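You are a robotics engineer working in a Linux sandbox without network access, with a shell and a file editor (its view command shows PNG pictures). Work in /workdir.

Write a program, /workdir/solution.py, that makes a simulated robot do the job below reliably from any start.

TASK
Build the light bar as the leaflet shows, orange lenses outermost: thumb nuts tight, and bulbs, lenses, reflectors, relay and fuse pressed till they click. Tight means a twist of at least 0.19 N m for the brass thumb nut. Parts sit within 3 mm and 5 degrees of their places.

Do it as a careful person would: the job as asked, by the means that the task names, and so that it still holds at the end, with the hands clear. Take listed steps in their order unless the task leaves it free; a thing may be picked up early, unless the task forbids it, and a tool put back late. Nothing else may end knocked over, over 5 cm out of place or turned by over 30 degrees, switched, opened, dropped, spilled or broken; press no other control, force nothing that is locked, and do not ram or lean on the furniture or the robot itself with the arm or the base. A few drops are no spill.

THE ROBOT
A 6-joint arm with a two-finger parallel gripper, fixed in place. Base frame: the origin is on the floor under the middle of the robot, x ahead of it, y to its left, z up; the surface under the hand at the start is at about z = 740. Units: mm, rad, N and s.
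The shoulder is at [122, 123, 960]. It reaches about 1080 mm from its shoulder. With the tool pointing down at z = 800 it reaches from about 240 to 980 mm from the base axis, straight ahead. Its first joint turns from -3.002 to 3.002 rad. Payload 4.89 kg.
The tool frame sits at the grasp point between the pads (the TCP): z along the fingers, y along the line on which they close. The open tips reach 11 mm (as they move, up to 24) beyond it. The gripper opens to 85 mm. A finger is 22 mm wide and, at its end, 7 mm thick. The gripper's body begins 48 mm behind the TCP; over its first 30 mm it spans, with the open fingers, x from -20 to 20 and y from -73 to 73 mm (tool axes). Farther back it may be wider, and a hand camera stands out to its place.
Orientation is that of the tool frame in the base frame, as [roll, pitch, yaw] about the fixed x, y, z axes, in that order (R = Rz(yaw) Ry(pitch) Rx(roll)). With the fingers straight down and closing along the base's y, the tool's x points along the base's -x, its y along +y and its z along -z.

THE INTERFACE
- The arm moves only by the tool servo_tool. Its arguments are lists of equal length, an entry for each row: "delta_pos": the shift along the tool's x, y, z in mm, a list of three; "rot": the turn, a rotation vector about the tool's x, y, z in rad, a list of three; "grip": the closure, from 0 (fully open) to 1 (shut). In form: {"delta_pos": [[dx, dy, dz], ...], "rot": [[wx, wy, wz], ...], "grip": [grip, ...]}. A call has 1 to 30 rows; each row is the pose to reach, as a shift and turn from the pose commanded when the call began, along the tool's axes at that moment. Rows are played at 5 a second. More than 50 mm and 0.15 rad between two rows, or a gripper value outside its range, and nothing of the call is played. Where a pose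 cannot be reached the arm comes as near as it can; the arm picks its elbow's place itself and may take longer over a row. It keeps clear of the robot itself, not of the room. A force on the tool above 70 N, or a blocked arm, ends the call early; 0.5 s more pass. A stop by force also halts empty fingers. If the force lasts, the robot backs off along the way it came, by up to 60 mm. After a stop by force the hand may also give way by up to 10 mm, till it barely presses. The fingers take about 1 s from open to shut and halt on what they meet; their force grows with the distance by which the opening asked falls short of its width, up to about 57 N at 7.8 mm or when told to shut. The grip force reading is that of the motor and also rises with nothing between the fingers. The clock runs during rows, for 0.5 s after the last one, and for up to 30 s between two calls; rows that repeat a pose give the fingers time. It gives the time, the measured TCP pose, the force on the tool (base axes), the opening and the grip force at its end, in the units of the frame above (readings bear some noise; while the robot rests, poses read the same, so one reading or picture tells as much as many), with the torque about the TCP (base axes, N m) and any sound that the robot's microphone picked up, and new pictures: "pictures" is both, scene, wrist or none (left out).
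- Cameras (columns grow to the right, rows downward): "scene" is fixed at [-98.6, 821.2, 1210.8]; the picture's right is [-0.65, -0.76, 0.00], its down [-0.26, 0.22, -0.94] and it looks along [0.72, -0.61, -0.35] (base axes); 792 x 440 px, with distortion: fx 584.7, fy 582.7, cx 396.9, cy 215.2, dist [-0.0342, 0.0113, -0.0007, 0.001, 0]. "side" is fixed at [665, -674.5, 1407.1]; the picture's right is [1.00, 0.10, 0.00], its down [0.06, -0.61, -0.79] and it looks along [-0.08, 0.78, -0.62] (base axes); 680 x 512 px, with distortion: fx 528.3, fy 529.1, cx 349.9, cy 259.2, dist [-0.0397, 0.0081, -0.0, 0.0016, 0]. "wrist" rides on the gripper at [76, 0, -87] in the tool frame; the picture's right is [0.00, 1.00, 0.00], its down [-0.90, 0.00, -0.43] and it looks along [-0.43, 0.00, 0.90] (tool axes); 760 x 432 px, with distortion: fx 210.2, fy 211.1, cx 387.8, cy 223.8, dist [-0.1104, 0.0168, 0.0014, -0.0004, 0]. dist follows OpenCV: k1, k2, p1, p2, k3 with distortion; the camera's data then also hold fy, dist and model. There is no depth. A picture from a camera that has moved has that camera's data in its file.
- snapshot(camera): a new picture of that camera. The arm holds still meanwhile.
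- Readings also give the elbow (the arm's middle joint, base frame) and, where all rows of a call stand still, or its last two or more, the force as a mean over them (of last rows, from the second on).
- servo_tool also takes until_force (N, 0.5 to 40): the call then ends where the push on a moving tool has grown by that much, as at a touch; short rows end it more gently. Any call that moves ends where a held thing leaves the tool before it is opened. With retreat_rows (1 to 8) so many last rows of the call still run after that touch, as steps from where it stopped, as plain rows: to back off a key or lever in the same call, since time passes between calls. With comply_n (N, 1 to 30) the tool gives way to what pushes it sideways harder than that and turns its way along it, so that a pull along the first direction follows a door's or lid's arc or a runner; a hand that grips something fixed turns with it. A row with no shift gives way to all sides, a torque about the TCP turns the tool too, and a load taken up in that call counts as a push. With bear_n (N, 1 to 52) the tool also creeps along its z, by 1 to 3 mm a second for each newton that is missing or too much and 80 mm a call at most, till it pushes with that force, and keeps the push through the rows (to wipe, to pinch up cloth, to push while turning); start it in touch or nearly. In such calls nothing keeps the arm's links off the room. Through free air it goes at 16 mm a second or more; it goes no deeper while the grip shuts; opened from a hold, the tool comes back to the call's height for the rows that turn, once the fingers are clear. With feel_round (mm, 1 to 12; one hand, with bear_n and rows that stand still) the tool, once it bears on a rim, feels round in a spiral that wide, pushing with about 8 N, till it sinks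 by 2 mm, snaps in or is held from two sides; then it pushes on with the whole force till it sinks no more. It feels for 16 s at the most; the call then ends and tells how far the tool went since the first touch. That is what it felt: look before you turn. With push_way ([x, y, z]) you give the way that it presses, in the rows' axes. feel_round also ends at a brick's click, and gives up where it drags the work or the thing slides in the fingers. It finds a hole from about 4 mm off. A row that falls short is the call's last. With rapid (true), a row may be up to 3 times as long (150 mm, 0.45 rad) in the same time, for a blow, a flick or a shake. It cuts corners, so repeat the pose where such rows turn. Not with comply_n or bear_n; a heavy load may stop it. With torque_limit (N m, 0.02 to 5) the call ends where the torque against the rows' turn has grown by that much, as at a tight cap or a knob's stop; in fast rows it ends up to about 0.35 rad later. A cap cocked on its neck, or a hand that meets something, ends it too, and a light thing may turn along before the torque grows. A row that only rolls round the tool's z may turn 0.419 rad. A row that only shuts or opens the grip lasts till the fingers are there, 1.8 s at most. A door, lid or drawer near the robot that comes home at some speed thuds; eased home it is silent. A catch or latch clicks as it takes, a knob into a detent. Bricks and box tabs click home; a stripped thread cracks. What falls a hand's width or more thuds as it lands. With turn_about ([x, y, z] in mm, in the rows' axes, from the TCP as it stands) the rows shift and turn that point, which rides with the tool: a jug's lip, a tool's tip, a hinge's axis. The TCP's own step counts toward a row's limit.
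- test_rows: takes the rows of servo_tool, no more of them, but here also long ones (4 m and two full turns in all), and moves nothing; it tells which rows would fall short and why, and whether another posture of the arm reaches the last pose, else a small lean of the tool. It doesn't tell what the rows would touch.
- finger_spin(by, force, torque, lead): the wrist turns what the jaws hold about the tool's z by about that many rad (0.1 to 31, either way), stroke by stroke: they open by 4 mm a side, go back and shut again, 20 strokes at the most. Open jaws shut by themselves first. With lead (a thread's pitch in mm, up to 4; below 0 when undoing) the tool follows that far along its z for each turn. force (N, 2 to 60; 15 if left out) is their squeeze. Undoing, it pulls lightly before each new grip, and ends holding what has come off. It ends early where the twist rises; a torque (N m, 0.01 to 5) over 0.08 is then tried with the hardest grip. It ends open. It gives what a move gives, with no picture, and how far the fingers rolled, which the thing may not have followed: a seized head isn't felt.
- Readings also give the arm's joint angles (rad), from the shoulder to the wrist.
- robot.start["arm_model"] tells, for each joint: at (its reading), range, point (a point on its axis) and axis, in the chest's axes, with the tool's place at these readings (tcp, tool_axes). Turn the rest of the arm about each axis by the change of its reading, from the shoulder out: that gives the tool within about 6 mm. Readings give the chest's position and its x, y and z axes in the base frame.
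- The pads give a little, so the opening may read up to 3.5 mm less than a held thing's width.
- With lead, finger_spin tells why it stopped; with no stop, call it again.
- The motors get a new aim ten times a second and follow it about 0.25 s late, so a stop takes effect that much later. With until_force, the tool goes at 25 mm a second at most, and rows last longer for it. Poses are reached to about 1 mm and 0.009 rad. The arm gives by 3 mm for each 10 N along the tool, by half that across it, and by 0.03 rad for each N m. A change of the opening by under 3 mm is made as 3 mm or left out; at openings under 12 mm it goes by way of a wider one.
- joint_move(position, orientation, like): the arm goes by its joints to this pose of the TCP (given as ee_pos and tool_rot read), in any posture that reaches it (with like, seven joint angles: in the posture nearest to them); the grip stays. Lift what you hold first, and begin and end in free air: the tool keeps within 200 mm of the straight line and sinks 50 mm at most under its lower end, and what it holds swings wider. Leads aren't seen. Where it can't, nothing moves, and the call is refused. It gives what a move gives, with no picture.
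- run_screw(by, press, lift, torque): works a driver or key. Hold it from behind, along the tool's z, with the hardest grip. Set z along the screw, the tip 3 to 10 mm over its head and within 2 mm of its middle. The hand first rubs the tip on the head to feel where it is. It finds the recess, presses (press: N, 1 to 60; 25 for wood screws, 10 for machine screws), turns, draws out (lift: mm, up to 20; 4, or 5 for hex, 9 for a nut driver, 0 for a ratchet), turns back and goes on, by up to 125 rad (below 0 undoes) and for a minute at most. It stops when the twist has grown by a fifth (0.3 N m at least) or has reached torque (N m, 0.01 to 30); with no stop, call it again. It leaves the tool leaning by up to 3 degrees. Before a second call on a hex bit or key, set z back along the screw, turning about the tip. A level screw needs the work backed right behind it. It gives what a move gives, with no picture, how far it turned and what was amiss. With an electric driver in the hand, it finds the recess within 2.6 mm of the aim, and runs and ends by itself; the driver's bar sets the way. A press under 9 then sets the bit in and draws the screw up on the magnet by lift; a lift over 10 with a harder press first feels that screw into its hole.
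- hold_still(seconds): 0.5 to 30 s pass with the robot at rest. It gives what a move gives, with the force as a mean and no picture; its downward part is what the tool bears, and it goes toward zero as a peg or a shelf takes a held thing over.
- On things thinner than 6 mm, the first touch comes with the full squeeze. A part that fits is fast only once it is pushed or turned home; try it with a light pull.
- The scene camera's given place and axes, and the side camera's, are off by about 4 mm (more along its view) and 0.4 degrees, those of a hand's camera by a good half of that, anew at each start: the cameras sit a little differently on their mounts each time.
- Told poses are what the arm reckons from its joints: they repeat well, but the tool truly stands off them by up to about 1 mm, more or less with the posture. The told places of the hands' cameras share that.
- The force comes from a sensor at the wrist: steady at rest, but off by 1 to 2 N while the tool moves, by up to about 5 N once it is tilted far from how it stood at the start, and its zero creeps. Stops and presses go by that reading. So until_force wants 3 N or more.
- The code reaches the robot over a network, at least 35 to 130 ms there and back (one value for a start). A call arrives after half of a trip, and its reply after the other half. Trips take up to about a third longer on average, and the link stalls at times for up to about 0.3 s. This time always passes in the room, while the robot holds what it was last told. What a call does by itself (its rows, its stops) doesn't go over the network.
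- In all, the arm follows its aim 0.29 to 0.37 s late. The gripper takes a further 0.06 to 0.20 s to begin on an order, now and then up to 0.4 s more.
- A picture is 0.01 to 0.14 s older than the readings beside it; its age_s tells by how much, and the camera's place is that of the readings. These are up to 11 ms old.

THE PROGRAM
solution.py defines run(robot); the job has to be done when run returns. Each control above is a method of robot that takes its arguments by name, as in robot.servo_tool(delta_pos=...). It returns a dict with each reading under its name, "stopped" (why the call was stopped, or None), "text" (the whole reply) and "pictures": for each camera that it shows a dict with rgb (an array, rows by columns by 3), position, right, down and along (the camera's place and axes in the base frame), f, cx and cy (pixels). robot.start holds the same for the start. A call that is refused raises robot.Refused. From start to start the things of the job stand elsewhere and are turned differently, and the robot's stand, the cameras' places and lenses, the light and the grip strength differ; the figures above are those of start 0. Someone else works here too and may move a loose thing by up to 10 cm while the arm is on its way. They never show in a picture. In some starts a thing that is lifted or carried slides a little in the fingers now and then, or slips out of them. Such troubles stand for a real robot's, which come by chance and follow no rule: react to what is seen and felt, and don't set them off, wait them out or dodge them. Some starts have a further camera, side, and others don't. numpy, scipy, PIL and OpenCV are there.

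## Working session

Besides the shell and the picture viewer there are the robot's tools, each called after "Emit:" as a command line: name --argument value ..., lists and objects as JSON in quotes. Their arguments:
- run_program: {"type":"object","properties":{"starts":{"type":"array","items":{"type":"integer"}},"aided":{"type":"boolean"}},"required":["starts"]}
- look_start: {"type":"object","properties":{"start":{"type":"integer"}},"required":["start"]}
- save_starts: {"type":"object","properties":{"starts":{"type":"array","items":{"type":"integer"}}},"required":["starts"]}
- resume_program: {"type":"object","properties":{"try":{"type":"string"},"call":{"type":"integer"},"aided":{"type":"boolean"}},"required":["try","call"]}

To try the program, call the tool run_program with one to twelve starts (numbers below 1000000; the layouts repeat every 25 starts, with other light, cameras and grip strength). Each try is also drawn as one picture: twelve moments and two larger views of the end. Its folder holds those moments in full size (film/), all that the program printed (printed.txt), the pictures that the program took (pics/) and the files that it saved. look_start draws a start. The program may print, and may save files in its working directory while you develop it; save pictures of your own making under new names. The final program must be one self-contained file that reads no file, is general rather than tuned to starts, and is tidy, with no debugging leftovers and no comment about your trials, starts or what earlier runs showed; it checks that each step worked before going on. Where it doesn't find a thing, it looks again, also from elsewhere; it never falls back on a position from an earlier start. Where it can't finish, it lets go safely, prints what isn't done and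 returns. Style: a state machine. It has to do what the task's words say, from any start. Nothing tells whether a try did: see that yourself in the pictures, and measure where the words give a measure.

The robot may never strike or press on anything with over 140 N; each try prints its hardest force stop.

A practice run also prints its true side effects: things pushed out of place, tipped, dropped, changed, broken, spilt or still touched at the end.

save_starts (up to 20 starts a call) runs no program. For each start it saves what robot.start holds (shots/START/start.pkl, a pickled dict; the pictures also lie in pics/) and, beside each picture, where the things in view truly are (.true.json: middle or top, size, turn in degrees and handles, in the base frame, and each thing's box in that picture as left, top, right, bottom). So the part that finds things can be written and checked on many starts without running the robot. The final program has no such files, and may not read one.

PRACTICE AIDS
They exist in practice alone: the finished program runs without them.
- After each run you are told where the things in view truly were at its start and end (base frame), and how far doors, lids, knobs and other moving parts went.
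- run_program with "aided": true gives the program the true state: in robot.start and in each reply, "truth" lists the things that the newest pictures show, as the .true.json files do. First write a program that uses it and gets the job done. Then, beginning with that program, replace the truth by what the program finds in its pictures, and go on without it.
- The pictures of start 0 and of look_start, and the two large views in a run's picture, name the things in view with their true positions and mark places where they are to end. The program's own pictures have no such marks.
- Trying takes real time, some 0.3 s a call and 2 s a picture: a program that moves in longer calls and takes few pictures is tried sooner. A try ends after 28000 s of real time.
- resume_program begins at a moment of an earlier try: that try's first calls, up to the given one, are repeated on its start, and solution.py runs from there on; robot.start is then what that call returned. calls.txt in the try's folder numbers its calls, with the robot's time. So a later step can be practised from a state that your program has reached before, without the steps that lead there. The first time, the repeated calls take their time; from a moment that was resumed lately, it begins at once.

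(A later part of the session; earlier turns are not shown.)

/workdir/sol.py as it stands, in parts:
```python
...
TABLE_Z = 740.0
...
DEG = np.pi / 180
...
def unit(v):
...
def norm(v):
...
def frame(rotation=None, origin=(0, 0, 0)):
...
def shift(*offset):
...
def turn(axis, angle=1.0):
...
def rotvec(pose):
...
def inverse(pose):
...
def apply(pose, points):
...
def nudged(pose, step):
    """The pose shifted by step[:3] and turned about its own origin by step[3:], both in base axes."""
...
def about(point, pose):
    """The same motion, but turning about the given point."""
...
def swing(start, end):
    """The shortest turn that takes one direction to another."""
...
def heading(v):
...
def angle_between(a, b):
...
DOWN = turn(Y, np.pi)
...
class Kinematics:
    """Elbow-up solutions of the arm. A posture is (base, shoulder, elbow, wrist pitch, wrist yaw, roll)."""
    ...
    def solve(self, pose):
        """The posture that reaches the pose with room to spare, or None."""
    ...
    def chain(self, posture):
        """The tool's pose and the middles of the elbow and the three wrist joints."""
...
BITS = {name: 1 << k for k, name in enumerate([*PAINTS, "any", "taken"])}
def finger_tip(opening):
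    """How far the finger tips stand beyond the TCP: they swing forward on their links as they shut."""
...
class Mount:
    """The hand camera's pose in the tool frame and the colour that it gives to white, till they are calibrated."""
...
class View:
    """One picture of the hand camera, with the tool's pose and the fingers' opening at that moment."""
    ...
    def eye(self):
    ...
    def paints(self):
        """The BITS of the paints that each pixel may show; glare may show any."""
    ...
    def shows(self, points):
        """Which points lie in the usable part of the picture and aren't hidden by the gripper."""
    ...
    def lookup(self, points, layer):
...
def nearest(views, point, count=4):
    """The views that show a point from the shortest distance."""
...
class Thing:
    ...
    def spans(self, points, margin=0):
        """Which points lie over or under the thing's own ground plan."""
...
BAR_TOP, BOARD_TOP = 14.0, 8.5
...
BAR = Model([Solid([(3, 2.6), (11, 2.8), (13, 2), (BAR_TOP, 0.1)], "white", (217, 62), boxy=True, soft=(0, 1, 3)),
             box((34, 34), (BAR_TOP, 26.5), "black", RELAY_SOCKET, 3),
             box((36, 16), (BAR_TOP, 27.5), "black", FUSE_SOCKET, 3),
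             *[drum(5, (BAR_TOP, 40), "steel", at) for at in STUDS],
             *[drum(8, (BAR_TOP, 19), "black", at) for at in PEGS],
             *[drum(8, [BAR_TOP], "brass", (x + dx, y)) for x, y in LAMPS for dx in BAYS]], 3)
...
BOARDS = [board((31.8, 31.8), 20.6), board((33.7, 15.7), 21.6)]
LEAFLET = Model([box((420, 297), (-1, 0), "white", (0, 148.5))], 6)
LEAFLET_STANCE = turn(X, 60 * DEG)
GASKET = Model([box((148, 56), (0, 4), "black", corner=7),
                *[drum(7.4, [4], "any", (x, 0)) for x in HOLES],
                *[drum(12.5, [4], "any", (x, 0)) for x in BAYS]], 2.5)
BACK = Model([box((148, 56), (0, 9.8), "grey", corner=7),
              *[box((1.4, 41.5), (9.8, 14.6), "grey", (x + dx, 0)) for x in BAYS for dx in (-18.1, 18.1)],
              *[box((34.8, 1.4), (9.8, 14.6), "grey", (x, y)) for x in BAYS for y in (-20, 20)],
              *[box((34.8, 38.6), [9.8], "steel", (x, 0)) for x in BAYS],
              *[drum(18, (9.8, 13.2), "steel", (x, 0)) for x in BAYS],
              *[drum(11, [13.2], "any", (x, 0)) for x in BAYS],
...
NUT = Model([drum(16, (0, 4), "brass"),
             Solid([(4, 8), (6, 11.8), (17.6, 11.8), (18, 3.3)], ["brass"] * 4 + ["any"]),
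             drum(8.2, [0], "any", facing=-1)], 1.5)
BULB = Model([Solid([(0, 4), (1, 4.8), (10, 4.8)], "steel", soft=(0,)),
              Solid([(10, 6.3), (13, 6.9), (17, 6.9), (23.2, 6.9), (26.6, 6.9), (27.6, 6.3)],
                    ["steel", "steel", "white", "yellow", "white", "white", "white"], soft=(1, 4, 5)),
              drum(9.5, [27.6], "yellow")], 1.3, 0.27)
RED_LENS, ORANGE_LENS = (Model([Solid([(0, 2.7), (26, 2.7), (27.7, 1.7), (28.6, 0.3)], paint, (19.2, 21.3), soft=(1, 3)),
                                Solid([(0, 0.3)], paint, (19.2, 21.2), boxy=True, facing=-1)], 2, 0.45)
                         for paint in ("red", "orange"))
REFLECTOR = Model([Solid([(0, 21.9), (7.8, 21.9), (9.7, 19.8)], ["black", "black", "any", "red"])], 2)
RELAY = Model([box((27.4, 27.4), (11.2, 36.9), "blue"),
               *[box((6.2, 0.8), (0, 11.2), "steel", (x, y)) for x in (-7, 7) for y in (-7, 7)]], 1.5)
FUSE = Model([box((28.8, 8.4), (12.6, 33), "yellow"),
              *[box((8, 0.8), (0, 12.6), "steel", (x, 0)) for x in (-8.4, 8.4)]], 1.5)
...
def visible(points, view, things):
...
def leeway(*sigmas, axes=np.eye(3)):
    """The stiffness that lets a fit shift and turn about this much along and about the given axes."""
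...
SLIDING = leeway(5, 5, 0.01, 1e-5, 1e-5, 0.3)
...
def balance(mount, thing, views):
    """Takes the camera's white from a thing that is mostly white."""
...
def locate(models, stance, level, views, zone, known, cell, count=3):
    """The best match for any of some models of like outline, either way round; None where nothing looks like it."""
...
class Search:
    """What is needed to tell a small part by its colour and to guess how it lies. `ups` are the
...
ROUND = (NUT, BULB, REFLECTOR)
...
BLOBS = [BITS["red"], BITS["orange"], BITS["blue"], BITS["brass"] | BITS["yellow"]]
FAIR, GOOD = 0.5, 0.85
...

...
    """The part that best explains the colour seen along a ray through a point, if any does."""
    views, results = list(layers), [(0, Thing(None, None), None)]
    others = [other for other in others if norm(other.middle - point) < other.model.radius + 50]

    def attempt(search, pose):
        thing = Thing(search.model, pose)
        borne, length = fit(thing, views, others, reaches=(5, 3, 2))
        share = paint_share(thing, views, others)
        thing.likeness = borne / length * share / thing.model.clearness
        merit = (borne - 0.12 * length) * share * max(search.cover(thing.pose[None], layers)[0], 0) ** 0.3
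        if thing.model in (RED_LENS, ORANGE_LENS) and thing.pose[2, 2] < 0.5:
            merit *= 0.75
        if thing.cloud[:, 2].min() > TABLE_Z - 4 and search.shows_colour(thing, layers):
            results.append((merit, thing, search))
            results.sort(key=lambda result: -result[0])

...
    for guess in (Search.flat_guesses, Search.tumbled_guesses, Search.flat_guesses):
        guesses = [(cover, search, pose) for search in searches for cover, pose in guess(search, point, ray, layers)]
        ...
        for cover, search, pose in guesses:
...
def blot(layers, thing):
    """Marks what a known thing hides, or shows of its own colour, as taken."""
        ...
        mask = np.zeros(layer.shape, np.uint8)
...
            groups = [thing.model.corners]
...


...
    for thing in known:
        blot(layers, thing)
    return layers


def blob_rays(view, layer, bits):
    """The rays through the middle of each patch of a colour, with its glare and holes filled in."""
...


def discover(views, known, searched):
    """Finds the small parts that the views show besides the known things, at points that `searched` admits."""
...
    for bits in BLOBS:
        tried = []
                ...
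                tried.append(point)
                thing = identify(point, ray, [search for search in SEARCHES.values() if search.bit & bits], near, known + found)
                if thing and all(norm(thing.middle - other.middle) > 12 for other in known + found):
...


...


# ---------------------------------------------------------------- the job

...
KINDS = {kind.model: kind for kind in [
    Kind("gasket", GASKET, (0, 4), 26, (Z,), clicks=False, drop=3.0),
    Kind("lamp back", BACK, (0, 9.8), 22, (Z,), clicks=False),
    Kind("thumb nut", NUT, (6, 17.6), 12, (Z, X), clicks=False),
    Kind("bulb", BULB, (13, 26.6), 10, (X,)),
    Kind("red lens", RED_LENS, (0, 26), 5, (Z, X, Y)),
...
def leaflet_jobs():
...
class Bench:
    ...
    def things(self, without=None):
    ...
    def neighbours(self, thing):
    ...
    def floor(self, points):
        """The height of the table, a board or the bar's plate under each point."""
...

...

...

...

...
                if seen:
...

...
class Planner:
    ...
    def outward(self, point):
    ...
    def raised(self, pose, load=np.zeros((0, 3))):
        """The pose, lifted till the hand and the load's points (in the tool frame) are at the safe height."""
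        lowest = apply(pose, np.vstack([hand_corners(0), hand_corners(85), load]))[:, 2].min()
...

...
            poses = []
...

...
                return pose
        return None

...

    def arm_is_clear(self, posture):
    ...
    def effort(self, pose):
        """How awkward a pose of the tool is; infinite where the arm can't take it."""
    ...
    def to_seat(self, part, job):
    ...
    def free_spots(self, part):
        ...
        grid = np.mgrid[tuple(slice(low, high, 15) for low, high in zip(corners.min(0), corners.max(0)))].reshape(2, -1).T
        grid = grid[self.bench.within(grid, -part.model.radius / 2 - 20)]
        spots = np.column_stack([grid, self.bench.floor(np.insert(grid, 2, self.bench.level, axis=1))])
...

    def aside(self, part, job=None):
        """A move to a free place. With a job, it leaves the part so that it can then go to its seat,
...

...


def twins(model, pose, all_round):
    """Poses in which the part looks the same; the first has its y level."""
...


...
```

```bash
cd /workdir && python - <<'E'
s=open('src/50_find.py').read()
s=s.replace("def identify(point, ray, searches, layers, others):","def identify(point, ray, searches, layers, others, hint=None):")
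s=s.replace("    for guess in (Search.flat_guesses, Search.tumbled","    if hint is not None:\n        attempt(searches[0], hint)\n    for guess in (Search.flat_guesses, Search.tumbled")
s=s.replace('''SEARCHES = [Search(RED_LENS, "red", [Z, X, Y]), Search(REFLECTOR, "red", [Z]),
            Search(ORANGE_LENS, "orange", [Z, X, Y]), Search(RELAY, "blue", [-Z, X]),
            Search(NUT, "brass", [Z, -Z, X]), Search(FUSE, "yellow", [Z, X, Y]), Search(BULB, "yellow", [Z, -Z, X])]''','''SEARCHES = {search.model: search for search in [
    Search(RED_LENS, "red", [Z, X, Y]), Search(REFLECTOR, "red", [Z]), Search(ORANGE_LENS, "orange", [Z, X, Y]),
    Search(RELAY, "blue", [-Z, X]), Search(NUT, "brass", [Z, -Z, X]), Search(FUSE, "yellow", [Z, X, Y]),
    Search(BULB, "yellow", [Z, -Z, X])]}''')
s=s.replace("any(search.model is thing.model for search in SEARCHES)","thing.model in SEARCHES").replace("for search in SEARCHES if search.bit","for search in SEARCHES.values() if search.bit")
s=s.replace('''def blob_rays(''','''def open_layers(views, known):
    """The paints that each view shows, with the known things blotted out."""
    layers = {view: view.paints.copy() for view in views}
    for thing in known:
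        blot(layers, thing)
    return layers


def blob_rays(''')
s=s.replace('''    layers, found = {view: view.paints.copy() for view in views}, []
    for thing in known:
        blot(layers, thing)
''','''    layers, found = open_layers(views, known), []
''')
s+='''def recognise(thing, views, others):
    """The thing as new views show it at about its known place, or None if it isn't there."""
    if thing.model in SEARCHES:
        search = SEARCHES[thing.model]
        return identify(apply(thing.pose, search.heart), Z, [search], open_layers(views, others), others, thing.pose)
    plate = Thing(thing.model, thing.pose)
    plate.likeness = likeness(plate, views, others, reaches=(7, 5, 3, 2))
    return plate if plate.likeness > FAIR + 0.1 else None


'''
open('src/50_find.py','w').write(s)
s=open('src/60_scene.py').read()
s=s.rstrip()+'''

    def within(self, points, margin):
        """Which points lie between or on the boards, or no farther out than the margin."""
        outline = cv2.convexHull(np.float32([apply(board.pose, board.model.corners)[:, :2] for board in self.boards]).reshape(-1, 2))
        return np.array([cv2.pointPolygonTest(outline, point[:2].tolist(), True) > -margin for point in points])

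    def may_hold_part(self, point):
        return self.within([point], 260)[0] and not self.leaflet.spans(point, 3)

    def settle(self, thing):
        """Levels a thing that lies all but flat on the floor."""
        up = max([*np.eye(3), *-np.eye(3)], key=lambda axis: thing.pose[2, :3] @ axis)
        if thing.model in ROUND and up[2] == 0:
            up = unit(thing.pose[2, :3] * [1, 1, 0])
        level = about(thing.middle, swing(thing.pose[:3, :3] @ up, Z)) @ thing.pose
        gap = apply(level, thing.model.corners)[:, 2].min() - self.floor(thing.middle[None])[0]
        if angle_between(thing.pose[:3, :3] @ up, Z) < 1.2 / thing.model.radius and abs(gap) < 1.2:
            thing.pose = shift(-0.7 * gap * Z) @ level

    def review(self, views, centre, radius):
        """Brings the loose things round a point up to date from new views."""
        for thing in sorted(self.loose, key=lambda thing: -norm(thing.middle - centre)):
            near = nearest(views, thing.middle)
            if norm(thing.middle - centre) < radius + thing.model.radius and len(near) > 1:
                others = self.neighbours(thing)
                seen = recognise(thing, near, others)
                if seen:
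                    thing.pose, thing.likeness = seen.pose, seen.likeness
                    self.settle(thing)
                elif sum(visible(thing.middle[None], view, others)[0] for view in near) > 1:
                    self.loose.remove(thing)
        for thing in discover(views, self.things(), lambda point: norm(point - centre) < radius + 80 and self.may_hold_part(point)):
            self.settle(thing)
            self.loose.append(thing)

    def find_plates(self, model, count, views):
        """Looks for gaskets or lamp backs, at each height that they may lie at, till that many are known."""
        zone = np.vstack([apply(board.pose, 1.3 * board.model.corners) for board in self.boards])
        thickness = model.solids[0].profile[-1, 0]
        for height in (16.5, BOARD_TOP, 0) if model is GASKET else (BOARD_TOP, 0, 16.5):
            while sum(thing.model is model for thing in self.loose) < count:
                plates = [thing for thing in self.things() if thing.model in (GASKET, BACK)]
                plate = locate([model], shift(Z * (self.level + height)), self.level + height + thickness, views, zone, plates, 3)
                if not plate or plate.likeness < FAIR + 0.1:
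                    break
                self.loose.append(plate)

    def find_cloth(self, views):
        low, high = self.bar.middle - (750, 750, 15), self.bar.middle + (750, 750, 90)
        grid = np.mgrid[tuple(slice(a, b, 9) for a, b in zip(low, high))].reshape(3, -1).T
        green, shown = np.zeros((2, len(grid)))
        for view in views:
            inside = view.shows(grid)
            shown += inside
            green += inside & (view.lookup(grid, cv2.dilate(view.paints & BITS["green"], np.ones((7, 7)))) > 0)
        self.cloth = grid[(green > 1) & (green > 0.85 * shown)]


'''
open('src/60_scene.py','w').write(s)
s=open('src/65_plan.py').read()
s=s.replace('''        outline = cv2.convexHull(np.float32(corners))
''','').replace("grid[[cv2.pointPolygonTest(outline, point.tolist(), True) > part.model.radius / 2 + 20 for point in grid]]","grid[self.bench.within(grid, -part.model.radius / 2 - 20)]")
s=s.replace('''        return shift(Z * max(self.bench.level + self.SAFE_HEIGHT - lowest, 0)) @ pose
''','''        cloth = self.bench.cloth[norm(self.bench.cloth[:, :2] - pose[:2, 3]) < 75, 2]
        return shift(Z * max(max([self.bench.level + self.SAFE_HEIGHT, *cloth]) - lowest, 0)) @ pose

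    def path(self, start, end, load):
        """Rows that take the arm by its joints from one posture to another, high enough; None if it is barred."""
        ends = [self.kinematics.chain(posture)[0][2, 3] for posture in (start, end)]
        for count in itertools.accumulate(itertools.repeat(1), lambda count, _: int(1.15 * count) + 1):
            poses = []
            for share in np.linspace(0, 1, count + 1):
                pose = self.kinematics.chain(start + (end - start) * share)[0]
                pose[2, 3] = max(pose[2, 3], ends[0] + (ends[1] - ends[0]) * share)
                poses.append(self.raised(pose, load))
            if all(rows_between(a, b) == 1 for a, b in zip(poses, poses[1:])) or count > 150:
                postures = [self.kinematics.solve(pose) for pose in poses[1:-1]]
                return poses if all(posture is None or self.arm_is_clear(posture) for posture in postures) else None

    def viewpoint(self, eye, way, lean):
        """A pose that has the camera at or near `eye`, facing a level `way`, with the fingers leaning that way."""
        for back, more, higher in sorted(itertools.product(range(0, 300, 20), (0, -0.2, 0.2, -0.4), (0, 40, 100)),
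                                         key=lambda change: change[0] + 150 * abs(change[1]) + change[2]):
            pose = turn(Z, heading(way)) @ turn(Y, -lean - more) @ DOWN @ shift(-Mount.STATED[:3, 3])
            pose = self.raised(shift(eye - back * self.outward(eye) + higher * Z) @ pose)
            if self.effort(pose) < np.inf:
                return pose
        return None

    def close_ups(self, point, height, swivel=0.0):
        way = turn(Z, swivel)[:3, :3] @ self.outward(point)
        eyes = [point + height * (Z - back * way + side * np.cross(Z, way)) for back, side in ((0.1, 0.6), (0.75, 0), (0.1, -0.6))]
        return [self.viewpoint(eye, way, 22 * DEG) for eye in eyes]
''')
s=s.replace('''def twins(''','''def rows_between(pose, other, step=46.0):
    change = inverse(pose) @ other
    return int(max(norm(change[:3, 3]) / step, norm(rotvec(change)) / 0.138)) + 1


def twins(''')
open('src/65_plan.py','w').write(s)
E
cat > src/70_arm.py <<'E'
# ---------------------------------------------------------------- moving the arm

class Setback(Exception):
    """A step didn't go as planned."""


class Arm:
    FULL_OPENING = 85.3

    def __init__(self, robot, planner):
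        self.robot, self.planner, self.mount = robot, planner, Mount()
        self.clicked = False
        self.note(robot.start)
        self.asked_opening, self.tare = self.opening, self.force

    def note(self, reply):
        self.reply, self.stopped = reply, reply.get("stopped")
        self.pose = frame(Rotation.from_euler("xyz", reply["tool_rot"]).as_matrix(), reply["ee_pos"])
        self.posture = np.delete(reply["joint angles"], 2)
        self.opening, self.force = reply["grip_width"], np.array(reply["wrist_force"])
        self.clicked |= "click" in reply["text"]

    @property
    def push(self):
        """How hard the hand presses down."""
        return self.force[2] - self.tare[2]

    def view(self):
        return View(self.reply["pictures"]["wrist"], self.pose[:3, 3], self.opening, self.mount)

    def play(self, poses, look=False, **options):
        """Goes through the poses, one a row, till it is stopped; `look` takes a picture at the end."""
        grip = float(np.clip(1 - self.asked_opening / self.FULL_OPENING, 0, 1))
        for first in range(0, len(poses), 30):
            rows = [inverse(self.pose) @ pose for pose in poses[first:first + 30]]
            picture = "wrist" if look and first + 30 >= len(poses) else "none"
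            self.note(self.robot.servo_tool(delta_pos=[row[:3, 3].tolist() for row in rows],
                                            rot=[rotvec(row).tolist() for row in rows],
                                            grip=[grip] * len(rows), pictures=picture, **options))
            if self.stopped:
                break

    def line(self, *poses, step=46.0):
        rows = [self.pose]
        for pose in poses:
            start, count = rows[-1], rows_between(rows[-1], pose, step)
            change = np.append(pose[:3, 3] - start[:3, 3], rotvec(pose @ inverse(start)))
            rows += [nudged(start, change * (k + 1) / count) for k in range(count)]
        return rows[1:]

    def glide(self, *poses, step=46.0, look=False):
        """Moves in straight lines through free air."""
        self.play(self.line(*poses, step=step) + [poses[-1]] * look, look)
        if self.stopped:
            raise Setback(f"the arm was stopped: {self.stopped}")
        self.tare = self.force
        return self.view() if look else None

    def travel(self, pose, load=np.zeros((0, 3)), look=False):
        """Rises to the safe height and goes to the pose; nearer to the base if the leaflet is in the way."""
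        kinematics, start = self.planner.kinematics, self.planner.raised(self.pose, load)
        if start[2, 3] > self.pose[2, 3] + 3:
            self.glide(start, step=20)
        drawn_in = [shift(kinematics.origin + 450 * self.planner.outward(end[:3, 3])) @ frame(end[:3, :3])
                    for end in (self.pose, pose)]
        upright = [about(end[:3, 3], swing(end[:3, 2], -Z)) @ end for end in drawn_in]
        for stops in ([pose], [*drawn_in, pose], [*upright, pose]):
            postures = [self.posture] + [kinematics.solve(stop) for stop in stops]
            if all(posture is not None for posture in postures):
                legs = [self.planner.path(a, b, load) for a, b in zip(postures, postures[1:])]
                if all(legs):
                    return self.glide(*[row for leg in legs for row in leg[1:]], look=look)
        raise Setback("the arm has no clear way")

    def feel(self, pose, force=5.0, step=5.0, look=False):
        """Moves slowly in a straight line, and tells whether it touched something on the way."""
        self.play(self.line(pose, step=step), look, until_force=force)
        return bool(self.stopped)

    def bear(self, force, seconds, **options):
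        """Presses straight down."""
        self.play([self.pose] * round(5 * seconds), bear_n=force, push_way=(-self.pose[2, :3]).tolist(), **options)

    def ease(self):
        """Takes the push off by as much as the arm has given under it."""
        give = self.pose[:3, :3].T @ (self.force - self.tare) * [0.15, 0.15, 0.3]
        if norm(give) > 0.6:
            self.play([self.pose @ shift(0.9 * give)])

    def open_to(self, opening):
        self.asked_opening = opening
        self.play([self.pose] * 2)

    def spin(self, **options):
        self.note(self.robot.finger_spin(**options))
        self.asked_opening = self.opening


E
cat > src/80_build.py <<'E'
# ---------------------------------------------------------------- the state machine

class State(Enum):
    OVERVIEW = auto()
    CALIBRATE = auto()
    SURVEY = auto()
    CHOOSE = auto()
    INSPECT = auto()
    PICK = auto()
    SET_DOWN = auto()
    ALIGN = auto()
    INSERT = auto()
    TIGHTEN = auto()
    PRESS = auto()
    CHECK = auto()
    RECOVER = auto()
    FINISH = auto()
    END = auto()


class Builder:
    """Each state is a method that does its step, checks it and returns the next state."""

    ATTEMPTS = 10
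    PITCH, TWIST = 0.8, 0.26

    def __init__(self, robot):
        self.bench, self.jobs = Bench(), leaflet_jobs()
        self.planner = Planner(Kinematics(robot.start), self.bench)
        self.arm = Arm(robot, self.planner)
        self.job = self.part = self.move = self.in_hand = None
        self.surveys = 0

    def run(self, state=State.OVERVIEW):
        while state is not State.END:
            try:
                state = getattr(self, state.name.lower())()
            except (Setback, self.arm.robot.Refused) as trouble:
                print(f"{self.job or 'start'}: {trouble}")
                state = State.RECOVER if self.job and state is not State.RECOVER else State.END

    def pictures(self, poses):
        self.arm.asked_opening = Arm.FULL_OPENING
        return [self.arm.travel(pose, look=True) for pose in poses if pose is not None]

    def overview(self):
        bench, origin = self.bench, self.planner.kinematics.origin

        def high_pose(azimuth):
            return shift(origin) @ turn(Z, azimuth * DEG) @ shift(620, 0, 160) @ DOWN

        def find(models, stance, level, centre, half):
            thing = locate(models, shift(Z * TABLE_Z) @ stance, TABLE_Z + level, views,
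                           centre + np.outer((-half, half), X + Y), bench.things(), 5)
            return thing if thing and thing.likeness > 0.3 else None

        views = []
        for azimuth in (15, 60, -30, 105, -75):
            views += self.pictures([high_pose(azimuth)])
            bar = find([BAR], np.eye(4), BAR_TOP - 1, self.arm.pose[:3, 3], 400)
            if bar and bar.likeness > 0.6:
                break
        else:
            raise Setback("the bar isn't to be seen")
        views += self.pictures(high_pose(heading(bar.middle - origin) / DEG + change) for change in (30, 0, -30))
        bench.bar = find([BAR], np.eye(4), BAR_TOP - 1, bar.middle, 40) or bar
        calibrate(self.arm.mount, bench.bar, views)
        balance(self.arm.mount, bench.bar, views)
        for _ in BOARDS:
            bench.boards += filter(None, [find(BOARDS[:1], np.eye(4), BOARD_TOP, bar.middle, 450)])
        behind = bar.middle + 250 * self.planner.outward(bar.middle)
        bench.leaflet = find([LEAFLET], LEAFLET_STANCE, 0, behind, 220)
        if len(bench.boards) < 2 or not bench.leaflet:
            raise Setback("the boards or the leaflet aren't to be seen")
        return State.CALIBRATE

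    def calibrate(self):
        bar, poses = self.bench.bar, []
        way = self.planner.outward(bar.middle)
        for yaw, height, lean in ((-2.3, 100, 0 * X), (-1.4, 90, X), (-0.5, 170, 0 * X), (0, 70, -Y), (0, 70, 0 * X),
                                  (1.0, 90, -X), (2.0, 120, 0 * X)):
            choices = (self.planner.raised(shift(bar.middle - back * way + height * Z) @ turn(Z, heading(way))
                                           @ turn(lean, 0.45) @ turn(Z, yaw) @ DOWN) for back in (25, 60, 100))
            poses.append(next((pose for pose in choices if self.planner.effort(pose) < np.inf), None))
        views = self.pictures(poses)
        calibrate(self.arm.mount, bar, views)
        balance(self.arm.mount, bar, views)
        if likeness(Thing(BAR, bar.pose), views) < FAIR:
            raise Setback("the hand camera couldn't be calibrated")
        return State.SURVEY

    def survey(self):
        bench, first = self.bench, self.surveys == 0
        middle = np.mean([board.middle for board in bench.boards], axis=0)
        way = unit(np.cross(bench.boards[0].middle - bench.boards[1].middle, Z))
        way *= np.sign(way @ self.planner.outward(middle))
        spots = []
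        for k, along in enumerate((-480, -350, -220, -75, 75, 220, 350, 480)):
            spots += [(ahead, along) for ahead in ((-160, -40, 80) if abs(along) > 300 else (-160, -20))[::(-1) ** k]]
        self.surveys += 1
        views = self.pictures(self.planner.viewpoint(middle + ahead * way + along * np.cross(Z, way) + 190 * Z, way, 0)
                              for ahead, along in spots[::-1])
        bench.review(views, middle, np.inf)
        for model in (GASKET, BACK):
            bench.find_plates(model, sum(job.kind.model is model and not job.part for job in self.jobs), views)
        if first:
            bench.find_cloth(views)
        for k, board in enumerate(bench.boards):
            board.pose[2, 3] = bench.level
            choices = [Thing(model, board.pose @ turn(Z, yaw)) for model in BOARDS for yaw in (0, np.pi)]
            bench.boards[k] = max(choices, key=lambda choice: likeness(choice, nearest(views, board.middle, 6), bench.loose, SLIDING, (7, 5, 3, 2)))
        return State.CHOOSE

    def choose(self):
        self.job = job = next((job for job in self.jobs if not job.done), None)
        if not job or job.attempts >= self.ATTEMPTS:
            return State.FINISH
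        job.attempts += 1
        if job.part:
            return State.CHECK
        parts = [thing for thing in self.bench.loose if thing.model is job.kind.model]
        if not parts:
            job.attempts += 2
            return State.SURVEY
        self.part = min(parts, key=lambda part: norm(part.middle - self.bench.seat(job)[:3, 3]))
        return State.INSPECT

    def inspect(self):
        part, planner = self.part, self.planner
        centre = part.middle
        views = self.pictures(planner.close_ups(centre, 90 + 0.7 * part.model.radius))
        self.bench.review(views, centre, 40)
        if part not in self.bench.loose or norm(part.middle - centre) > 25:
            return State.CHOOSE
        self.move = planner.to_seat(part, self.job) or planner.aside(part, self.job)
        if not self.move:
            raise Setback("the part can't be reached")
        return State.PICK

    def pick(self):
        arm, part, move = self.arm, self.part, self.move
        tool = move.pose @ move.grip
        arm.asked_opening = move.opening
        view = arm.travel(self.planner.raised(tool), look=True)
        seen = Thing(part.model, part.pose)
        if likeness(seen, [view], self.bench.neighbours(part), leeway(1, 1, 0.1, 1e-3, 1e-3, 1e-3), (3, 2)) < 0.3:
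            raise Setback("the part is no longer where it was seen")
        offset = shift(seen.middle - part.middle)
        tool = offset @ tool
        if arm.feel(tool):
            if arm.pose[2, 3] > tool[2, 3] + 2.5:
                raise Setback("the fingers met something on their way down")
            arm.ease()
            arm.play([shift(Z) @ arm.pose])
        elif norm(arm.pose[:3, 3] - tool[:3, 3]) > 0.3:
            arm.play([tool])
        self.in_hand = inverse(arm.pose) @ offset @ move.pose
        arm.open_to(0)
        if not -5 < arm.opening - move.width < 2:
            self.in_hand = None
            raise Setback("the fingers missed the part")
        return State.ALIGN if move.final else State.SET_DOWN

    def carry(self, target):
        """Brings the held part over the target and returns the view from there."""
        load = apply(self.in_hand, self.part.model.corners)
        self.arm.feel(shift(14 * Z) @ self.arm.pose, force=35)
        return self.arm.travel(self.planner.raised(target @ inverse(self.in_hand), load), load, look=True)

    def see_held(self, view):
        """Finds how the part sits in the fingers, which leave it free only to slide and turn between them."""
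        held = Thing(self.part.model, view.tool @ self.in_hand)
        held.likeness = likeness(held, [view], (), leeway(0.3, 0.2, 0.3, 0.003, 0.02, 0.003, axes=view.tool[:3, :3]), (3, 2, 2))
        if self.arm.opening < self.move.width - 6:
            raise Setback("the part has slipped out")
        self.in_hand = inverse(view.tool) @ held.pose
        return held

    def let_go(self):
        self.arm.ease()
        if self.in_hand is not None:
            self.part.pose, self.in_hand = self.arm.pose @ self.in_hand, None
        self.arm.open_to(self.move.width + Planner.RELEASE)

    def set_down(self):
        self.see_held(self.carry(self.move.target))
        tool = self.move.target @ inverse(self.in_hand)
        if not self.arm.feel(shift(3 * Z) @ tool):
            self.arm.feel(shift(-0.7 * Z) @ tool, force=3, step=1)
        self.let_go()
        return State.CHOOSE

    def see_seat(self, view, held):
        """Finds the seat in the view; this also makes up for where the arm errs in this posture."""
        bench, host = self.bench, self.job.host
        bar = Thing(BAR, bench.bar.pose)
        bar.likeness = likeness(bar, [view], [*held, *bench.fitted], leeway(1, 1, 0.02, 1e-5, 1e-5, 0.003), (4, 3, 2))
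        if bar.likeness < 0.3:
            raise Setback("the bar is no longer where it was seen")
        seat = bar.pose @ inverse(bench.bar.pose) @ bench.seat(self.job)
        if host:
            back = Thing(BACK, seat @ shift(np.negative(self.job.spot)))
            others = [*held, *[thing for thing in bench.fitted if thing is not host.part]]
            back.likeness = likeness(back, [view], others, leeway(1, 1, 0.05, 1e-5, 1e-5, 0.005), (3, 2))
            seat = back.pose @ shift(self.job.spot)
        return seat

    def align(self):
        arm, job = self.arm, self.job
        twist = frame(self.bench.seat(job)[:3, :3].T @ self.move.target[:3, :3])
        view = self.carry(self.move.target)
        self.seat = self.see_seat(view, [self.see_held(view)]) @ twist
        touched = arm.feel(shift((job.kind.entry + 4) * Z) @ self.seat @ inverse(self.in_hand), look=True)
        view = arm.view()
        self.seat = self.see_seat(view, [self.see_held(view)]) @ twist
        if touched:
            raise Setback("the part met something above its seat")
        arm.glide(shift((job.kind.entry + 2.5) * Z) @ self.seat @ inverse(self.in_hand))
        return State.INSERT

    def height(self):
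        return (self.arm.pose @ self.in_hand)[2, 3] - self.seat[2, 3]

    def insert(self):
        arm, job, kind = self.arm, self.job, self.job.kind
        arm.clicked = False
        arm.feel(shift(Z * (kind.drop - 1 - self.height())) @ arm.pose, force=4, step=2)
        if self.height() > kind.entry - 2:
            arm.bear(8, 1, feel_round=3)
            if not kind.clicks and kind.model is not NUT:
                arm.feel(shift(Z * (kind.drop - 1 - self.height())) @ arm.pose, force=4, step=2)
        if kind.clicks and not arm.clicked:
            arm.bear(45, 2)
        job.part = self.part
        self.bench.loose.remove(self.part)
        self.bench.fitted.append(self.part)
        if kind.model is NUT:
            return State.TIGHTEN
        self.let_go()
        self.part.pose = self.seat
        return State.CHECK

    def tighten(self):
        arm = self.arm
        self.in_hand, self.part.pose = None, self.seat
        for _ in range(6):
            arm.spin(by=31, torque=self.TWIST, lead=self.PITCH)
            if arm.stopped:
                break
        return State.CHECK

    def check(self):
        job = self.job
        views = self.pictures(self.planner.close_ups(job.part.middle, 90 + 0.7 * job.part.model.radius)[::2])
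        job.part.likeness = likeness(job.part, views, self.bench.neighbours(job.part))
        job.done = True
        return State.CHOOSE

    def recover(self):
        return State.END

    def finish(self):
        return State.END


def run(robot):
    Builder(robot).run()
E
cat > harness.py <<'E'


# ======== dev harness
import pickle, io, base64, time, traceback
np.set_printoptions(precision=2, suppress=True, linewidth=200)
_MODELS=[BAR,*BOARDS,LEAFLET,*KINDS,*KINDS.values()]
class _P(pickle.Pickler):
    def persistent_id(s,o):
        if isinstance(o,(Model,Kind)): return ('m',[o is m for m in _MODELS].index(True))
        if isinstance(o,type) and o in (Thing,Job,Bench,Mount,Move): return ('c',o.__name__)
class _U(pickle.Unpickler):
    def persistent_load(s,p): return _MODELS[p[1]] if p[0]=='m' else globals()[p[1]]
def _dumps(o):
    f=io.BytesIO(); _P(f).dump(o); return f.getvalue()
_LOG=[]
def _log(*a): _LOG.append(' '.join(str(x) for x in a))
def _name(m): return KINDS[m].name if m in KINDS else 'bar' if m is BAR else 'leaflet' if m is LEAFLET else 'board'
class _Spy:
    def __init__(s,robot): s.r=robot; s.start=robot.start; s.Refused=robot.Refused; s.calls=[]; s.npic=0
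    def __getattr__(s,name):
        def f(**kw):
            r=getattr(s.r,name)(**kw); q=dict(r); q['pictures']={k:{a:b for a,b in p.items() if a!='rgb'} for k,p in r['pictures'].items()}
            s.calls.append((name,kw,q))
            o={k:v for k,v in kw.items() if k not in('delta_pos','rot','grip','pictures','push_way')}
            extra=[l for l in r['text'].split('\n') if l.split(':')[0] not in ('time','ee_pos','tool_rot','wrist_force','moment','grip_width','grasp_force','joint angles','elbow','chest position','chest axes')]
            _log(f"   #{len(s.calls)} t{r['time']:.0f} {name[:5]}{len(kw.get('grip',[]))}{'P' if r['pictures'] else ''} {o or ''} {r['ee_pos']} F{r['wrist_force']} Mz{r['moment'][2]} w{r['grip_width']} g{r['grasp_force']}",r['stopped'] or '','|'.join(extra)[:330])
            return r
        return f
_lk=likeness
def likeness(thing,views,*a,**k):
    p=thing.pose; m=thing.middle; r=_lk(thing,views,*a,**k)
    if len(views)<3: _log(f'   like {_name(thing.model)} {r:.2f} d{thing.middle-m} r{rotvec(thing.pose@inverse(p))/DEG}')
    return r
def run(robot,save=True):
    spy=_Spy(robot); t0=time.time(); state=State.OVERVIEW; saves={}
    if _RESUME:
        bench,jobs,mount,start,surveys=_U(io.BytesIO(base64.b64decode(_RESUME))).load(); spy.start={**start,**robot.start,'arm_model':start['arm_model']}
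    b=Builder(spy)
    if _RESUME:
        b.bench=b.planner.bench=bench; b.jobs=jobs; b.arm.mount=mount; b.surveys=surveys; state=State.CHOOSE
        for j,n in zip(jobs,leaflet_jobs()): j.spot=n.spot if not _ONLY else j.spot
    elif _ONLY: b.jobs=[b.jobs[i] for i in _ONLY]
    def wrap_(st):
        f=getattr(b,st.name.lower(),None)
        def g():
            if st is State.CHOOSE: saves[len(spy.calls)]=_dumps((b.bench,b.jobs,b.arm.mount,{k:spy.start[k] for k in('arm_model','chest position')},b.surveys))
            else: _log(st.name,b.job or '',f'@{len(spy.calls)} real{time.time()-t0:.0f}')
            r=f()
            if st is State.SURVEY: _log('   ',[(_name(t.model)[:6],round(float(t.likeness),1)) for t in b.bench.loose],'cloth',len(b.bench.cloth))
            if st is State.CALIBRATE: _log('   bar',b.bench.bar.pose[:3,3],'mount',b.arm.mount.pose[:3,3])
            if r is State.PICK:
                m=b.move; L=lambda p:int(angle_between(p[:3,2],-Z)/DEG*(1 if p[2,0]>-.02 else -1))
                _log(f'   part {b.part.middle} z{b.part.pose[:3,2]} {b.part.likeness:.2f} move {m.cost:.1f} final={m.final} lean {L(m.pose@m.grip)},{L(m.target@m.grip)} w{m.width:.1f} open{m.opening:.0f} tip{apply(m.grip,Z*finger_tip(m.width))}')
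            if st is State.INSERT: _log('   seat',b.seat[:3,3])
            if st is State.CHECK and b.job.part:
                d=inverse(b.bench.seat(b.job))@b.job.part.pose; _log('   off',d[:3,3],d[:3,2],'done',b.job.done)
            return r
        setattr(b,st.name.lower(),g)
    for st in State: wrap_(st)
    h=b.height
    def height(): v=h(); _log(f'   height {v:.1f}'); return v
    b.height=height
    global print
    import builtins
    def print(*a): _log('!!',*a); builtins.print(*a)
    try: b.run(state)
    except BaseException: _log(traceback.format_exc()); builtins.print(traceback.format_exc()[-600:])
    builtins.print(f'done {sum(j.done for j in b.jobs)}/{len(b.jobs)} calls {len(spy.calls)} real {time.time()-t0:.0f}')
    if save:
        open('log.txt','w').write('\n'.join(_LOG)+'\n'); pickle.dump(dict(start={k:v for k,v in spy.start.items() if k!='pictures'},calls=spy.calls,saves=saves,resume=_RESUME,only=_ONLY),open('rec.pkl','wb'))
    return b
E
cat > mk.py <<'E'
# mk.py [only=0,2,..] [resume=RUN:CALL]  -> solution.py with dev harness
import sys,os,pickle,base64
os.system('./build.sh'); a=dict(x.split('=') for x in sys.argv[1:]); res=None
if 'resume' in a:
    r,c=a['resume'].split(':'); res=base64.b64encode(pickle.load(open(f'runs/{r}/rec.pkl','rb'))['saves'][int(c)])
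only=[int(i) for i in a['only'].split(',')] if 'only' in a else None
open('solution.py','w').write(open('sol.py').read()+open('harness.py').read()+f'_ONLY={only}\n_RESUME={res}\n'+(open(a['extra']).read() if 'extra' in a else ''))
E
python mk.py only=1,3,6,10,13,15,17,18,19 && python -c "
from solution import *
print([(i,str(j)) for i,j in enumerate(leaflet_jobs())])"
```

```text
[(0, 'left gasket'), (1, 'right gasket'), (2, 'left lamp back'), (3, 'right lamp back'), (4, 'left outer thumb nut'), (5, 'left inner thumb nut'), (6, 'right outer thumb nut'), (7, 'right inner thumb nut'), (8, 'left outer bulb'), (9, 'left inner bulb'), (10, 'right outer bulb'), (11, 'right inner bulb'), (12, 'left red lens'), (13, 'right red lens'), (14, 'left orange lens'), (15, 'right orange lens'), (16, 'left reflector'), (17, 'right reflector'), (18, 'relay'), (19, 'fuse')]
```

Emit:
run_program --starts '[0]'

```text
start 0: the program ran to its end; ended at 617 s after 200 calls; force stops 0; side effects: none; picture: runs/008_start0/film.png
truly, at the start (base frame, mm): white light bar middle [701.0, 177.0, 760.0], turned -92.0 degrees; black gasket middle [825.0, 515.0, 759.0], turned -90.0 degrees; grey lamp back middle [740.0, 515.0, 756.0], turned -90.0 degrees; black gasket middle [836.0, -186.0, 759.0], turned -93.0 degrees; grey lamp back middle [751.0, -182.0, 757.0], turned -93.0 degrees; brass thumb nut middle [593.0, 589.0, 758.0], turned -90.0 degrees; led bulb middle [805.0, 632.0, 747.0], turned 85.0 degrees; brass thumb nut middle [604.0, 490.0, 758.0], turned 83.0 degrees; led bulb middle [540.0, 418.0, 756.0], turned 25.0 degrees; orange lens middle [659.0, 588.0, 763.0], turned -90.0 degrees; red lens middle [659.0, 515.0, 763.0], turned -90.0 degrees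; round reflector middle [659.0, 442.0, 754.0], turned -90.0 degrees; blue relay middle [547.0, 458.0, 763.0], turned -176.0 degrees; brass thumb nut middle [539.0, -231.0, 758.0], turned -104.0 degrees; led bulb middle [564.0, -84.0, 756.0], turned -177.0 degrees; brass thumb nut middle [599.0, -120.0, 758.0], turned -94.0 degrees
truly, at the end (base frame, mm): white light bar middle [701.0, 177.0, 760.0], turned -92.0 degrees; black gasket middle [825.0, 515.0, 759.0], turned -90.0 degrees; grey lamp back middle [740.0, 515.0, 757.0], turned -90.0 degrees; black gasket middle [723.0, 36.0, 756.0], turned -91.0 degrees; grey lamp back middle [723.0, 36.0, 765.0], turned -91.0 degrees; brass thumb nut middle [593.0, 589.0, 758.0], turned -90.0 degrees; led bulb middle [805.0, 632.0, 747.0], turned 85.0 degrees; brass thumb nut middle [604.0, 490.0, 758.0], turned 83.0 degrees; led bulb middle [540.0, 418.0, 756.0], turned 25.0 degrees; orange lens middle [659.0, 588.0, 763.0], turned -90.0 degrees; red lens middle [659.0, 515.0, 763.0], turned -90.0 degrees; round reflector middle [659.0, 442.0, 754.0], turned -90.0 degrees; blue relay middle [731.0, 176.0, 779.0], turned 88.0 degrees; brass thumb nut middle [539.0, -231.0, 758.0], turned -104.0 degrees; led bulb middle [722.0, 10.0, 776.0], turned 106.0 degrees; brass thumb nut middle [721.0, -26.0, 777.0], turned -101.0 degrees
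done 9/9 calls 200 real 1109
```

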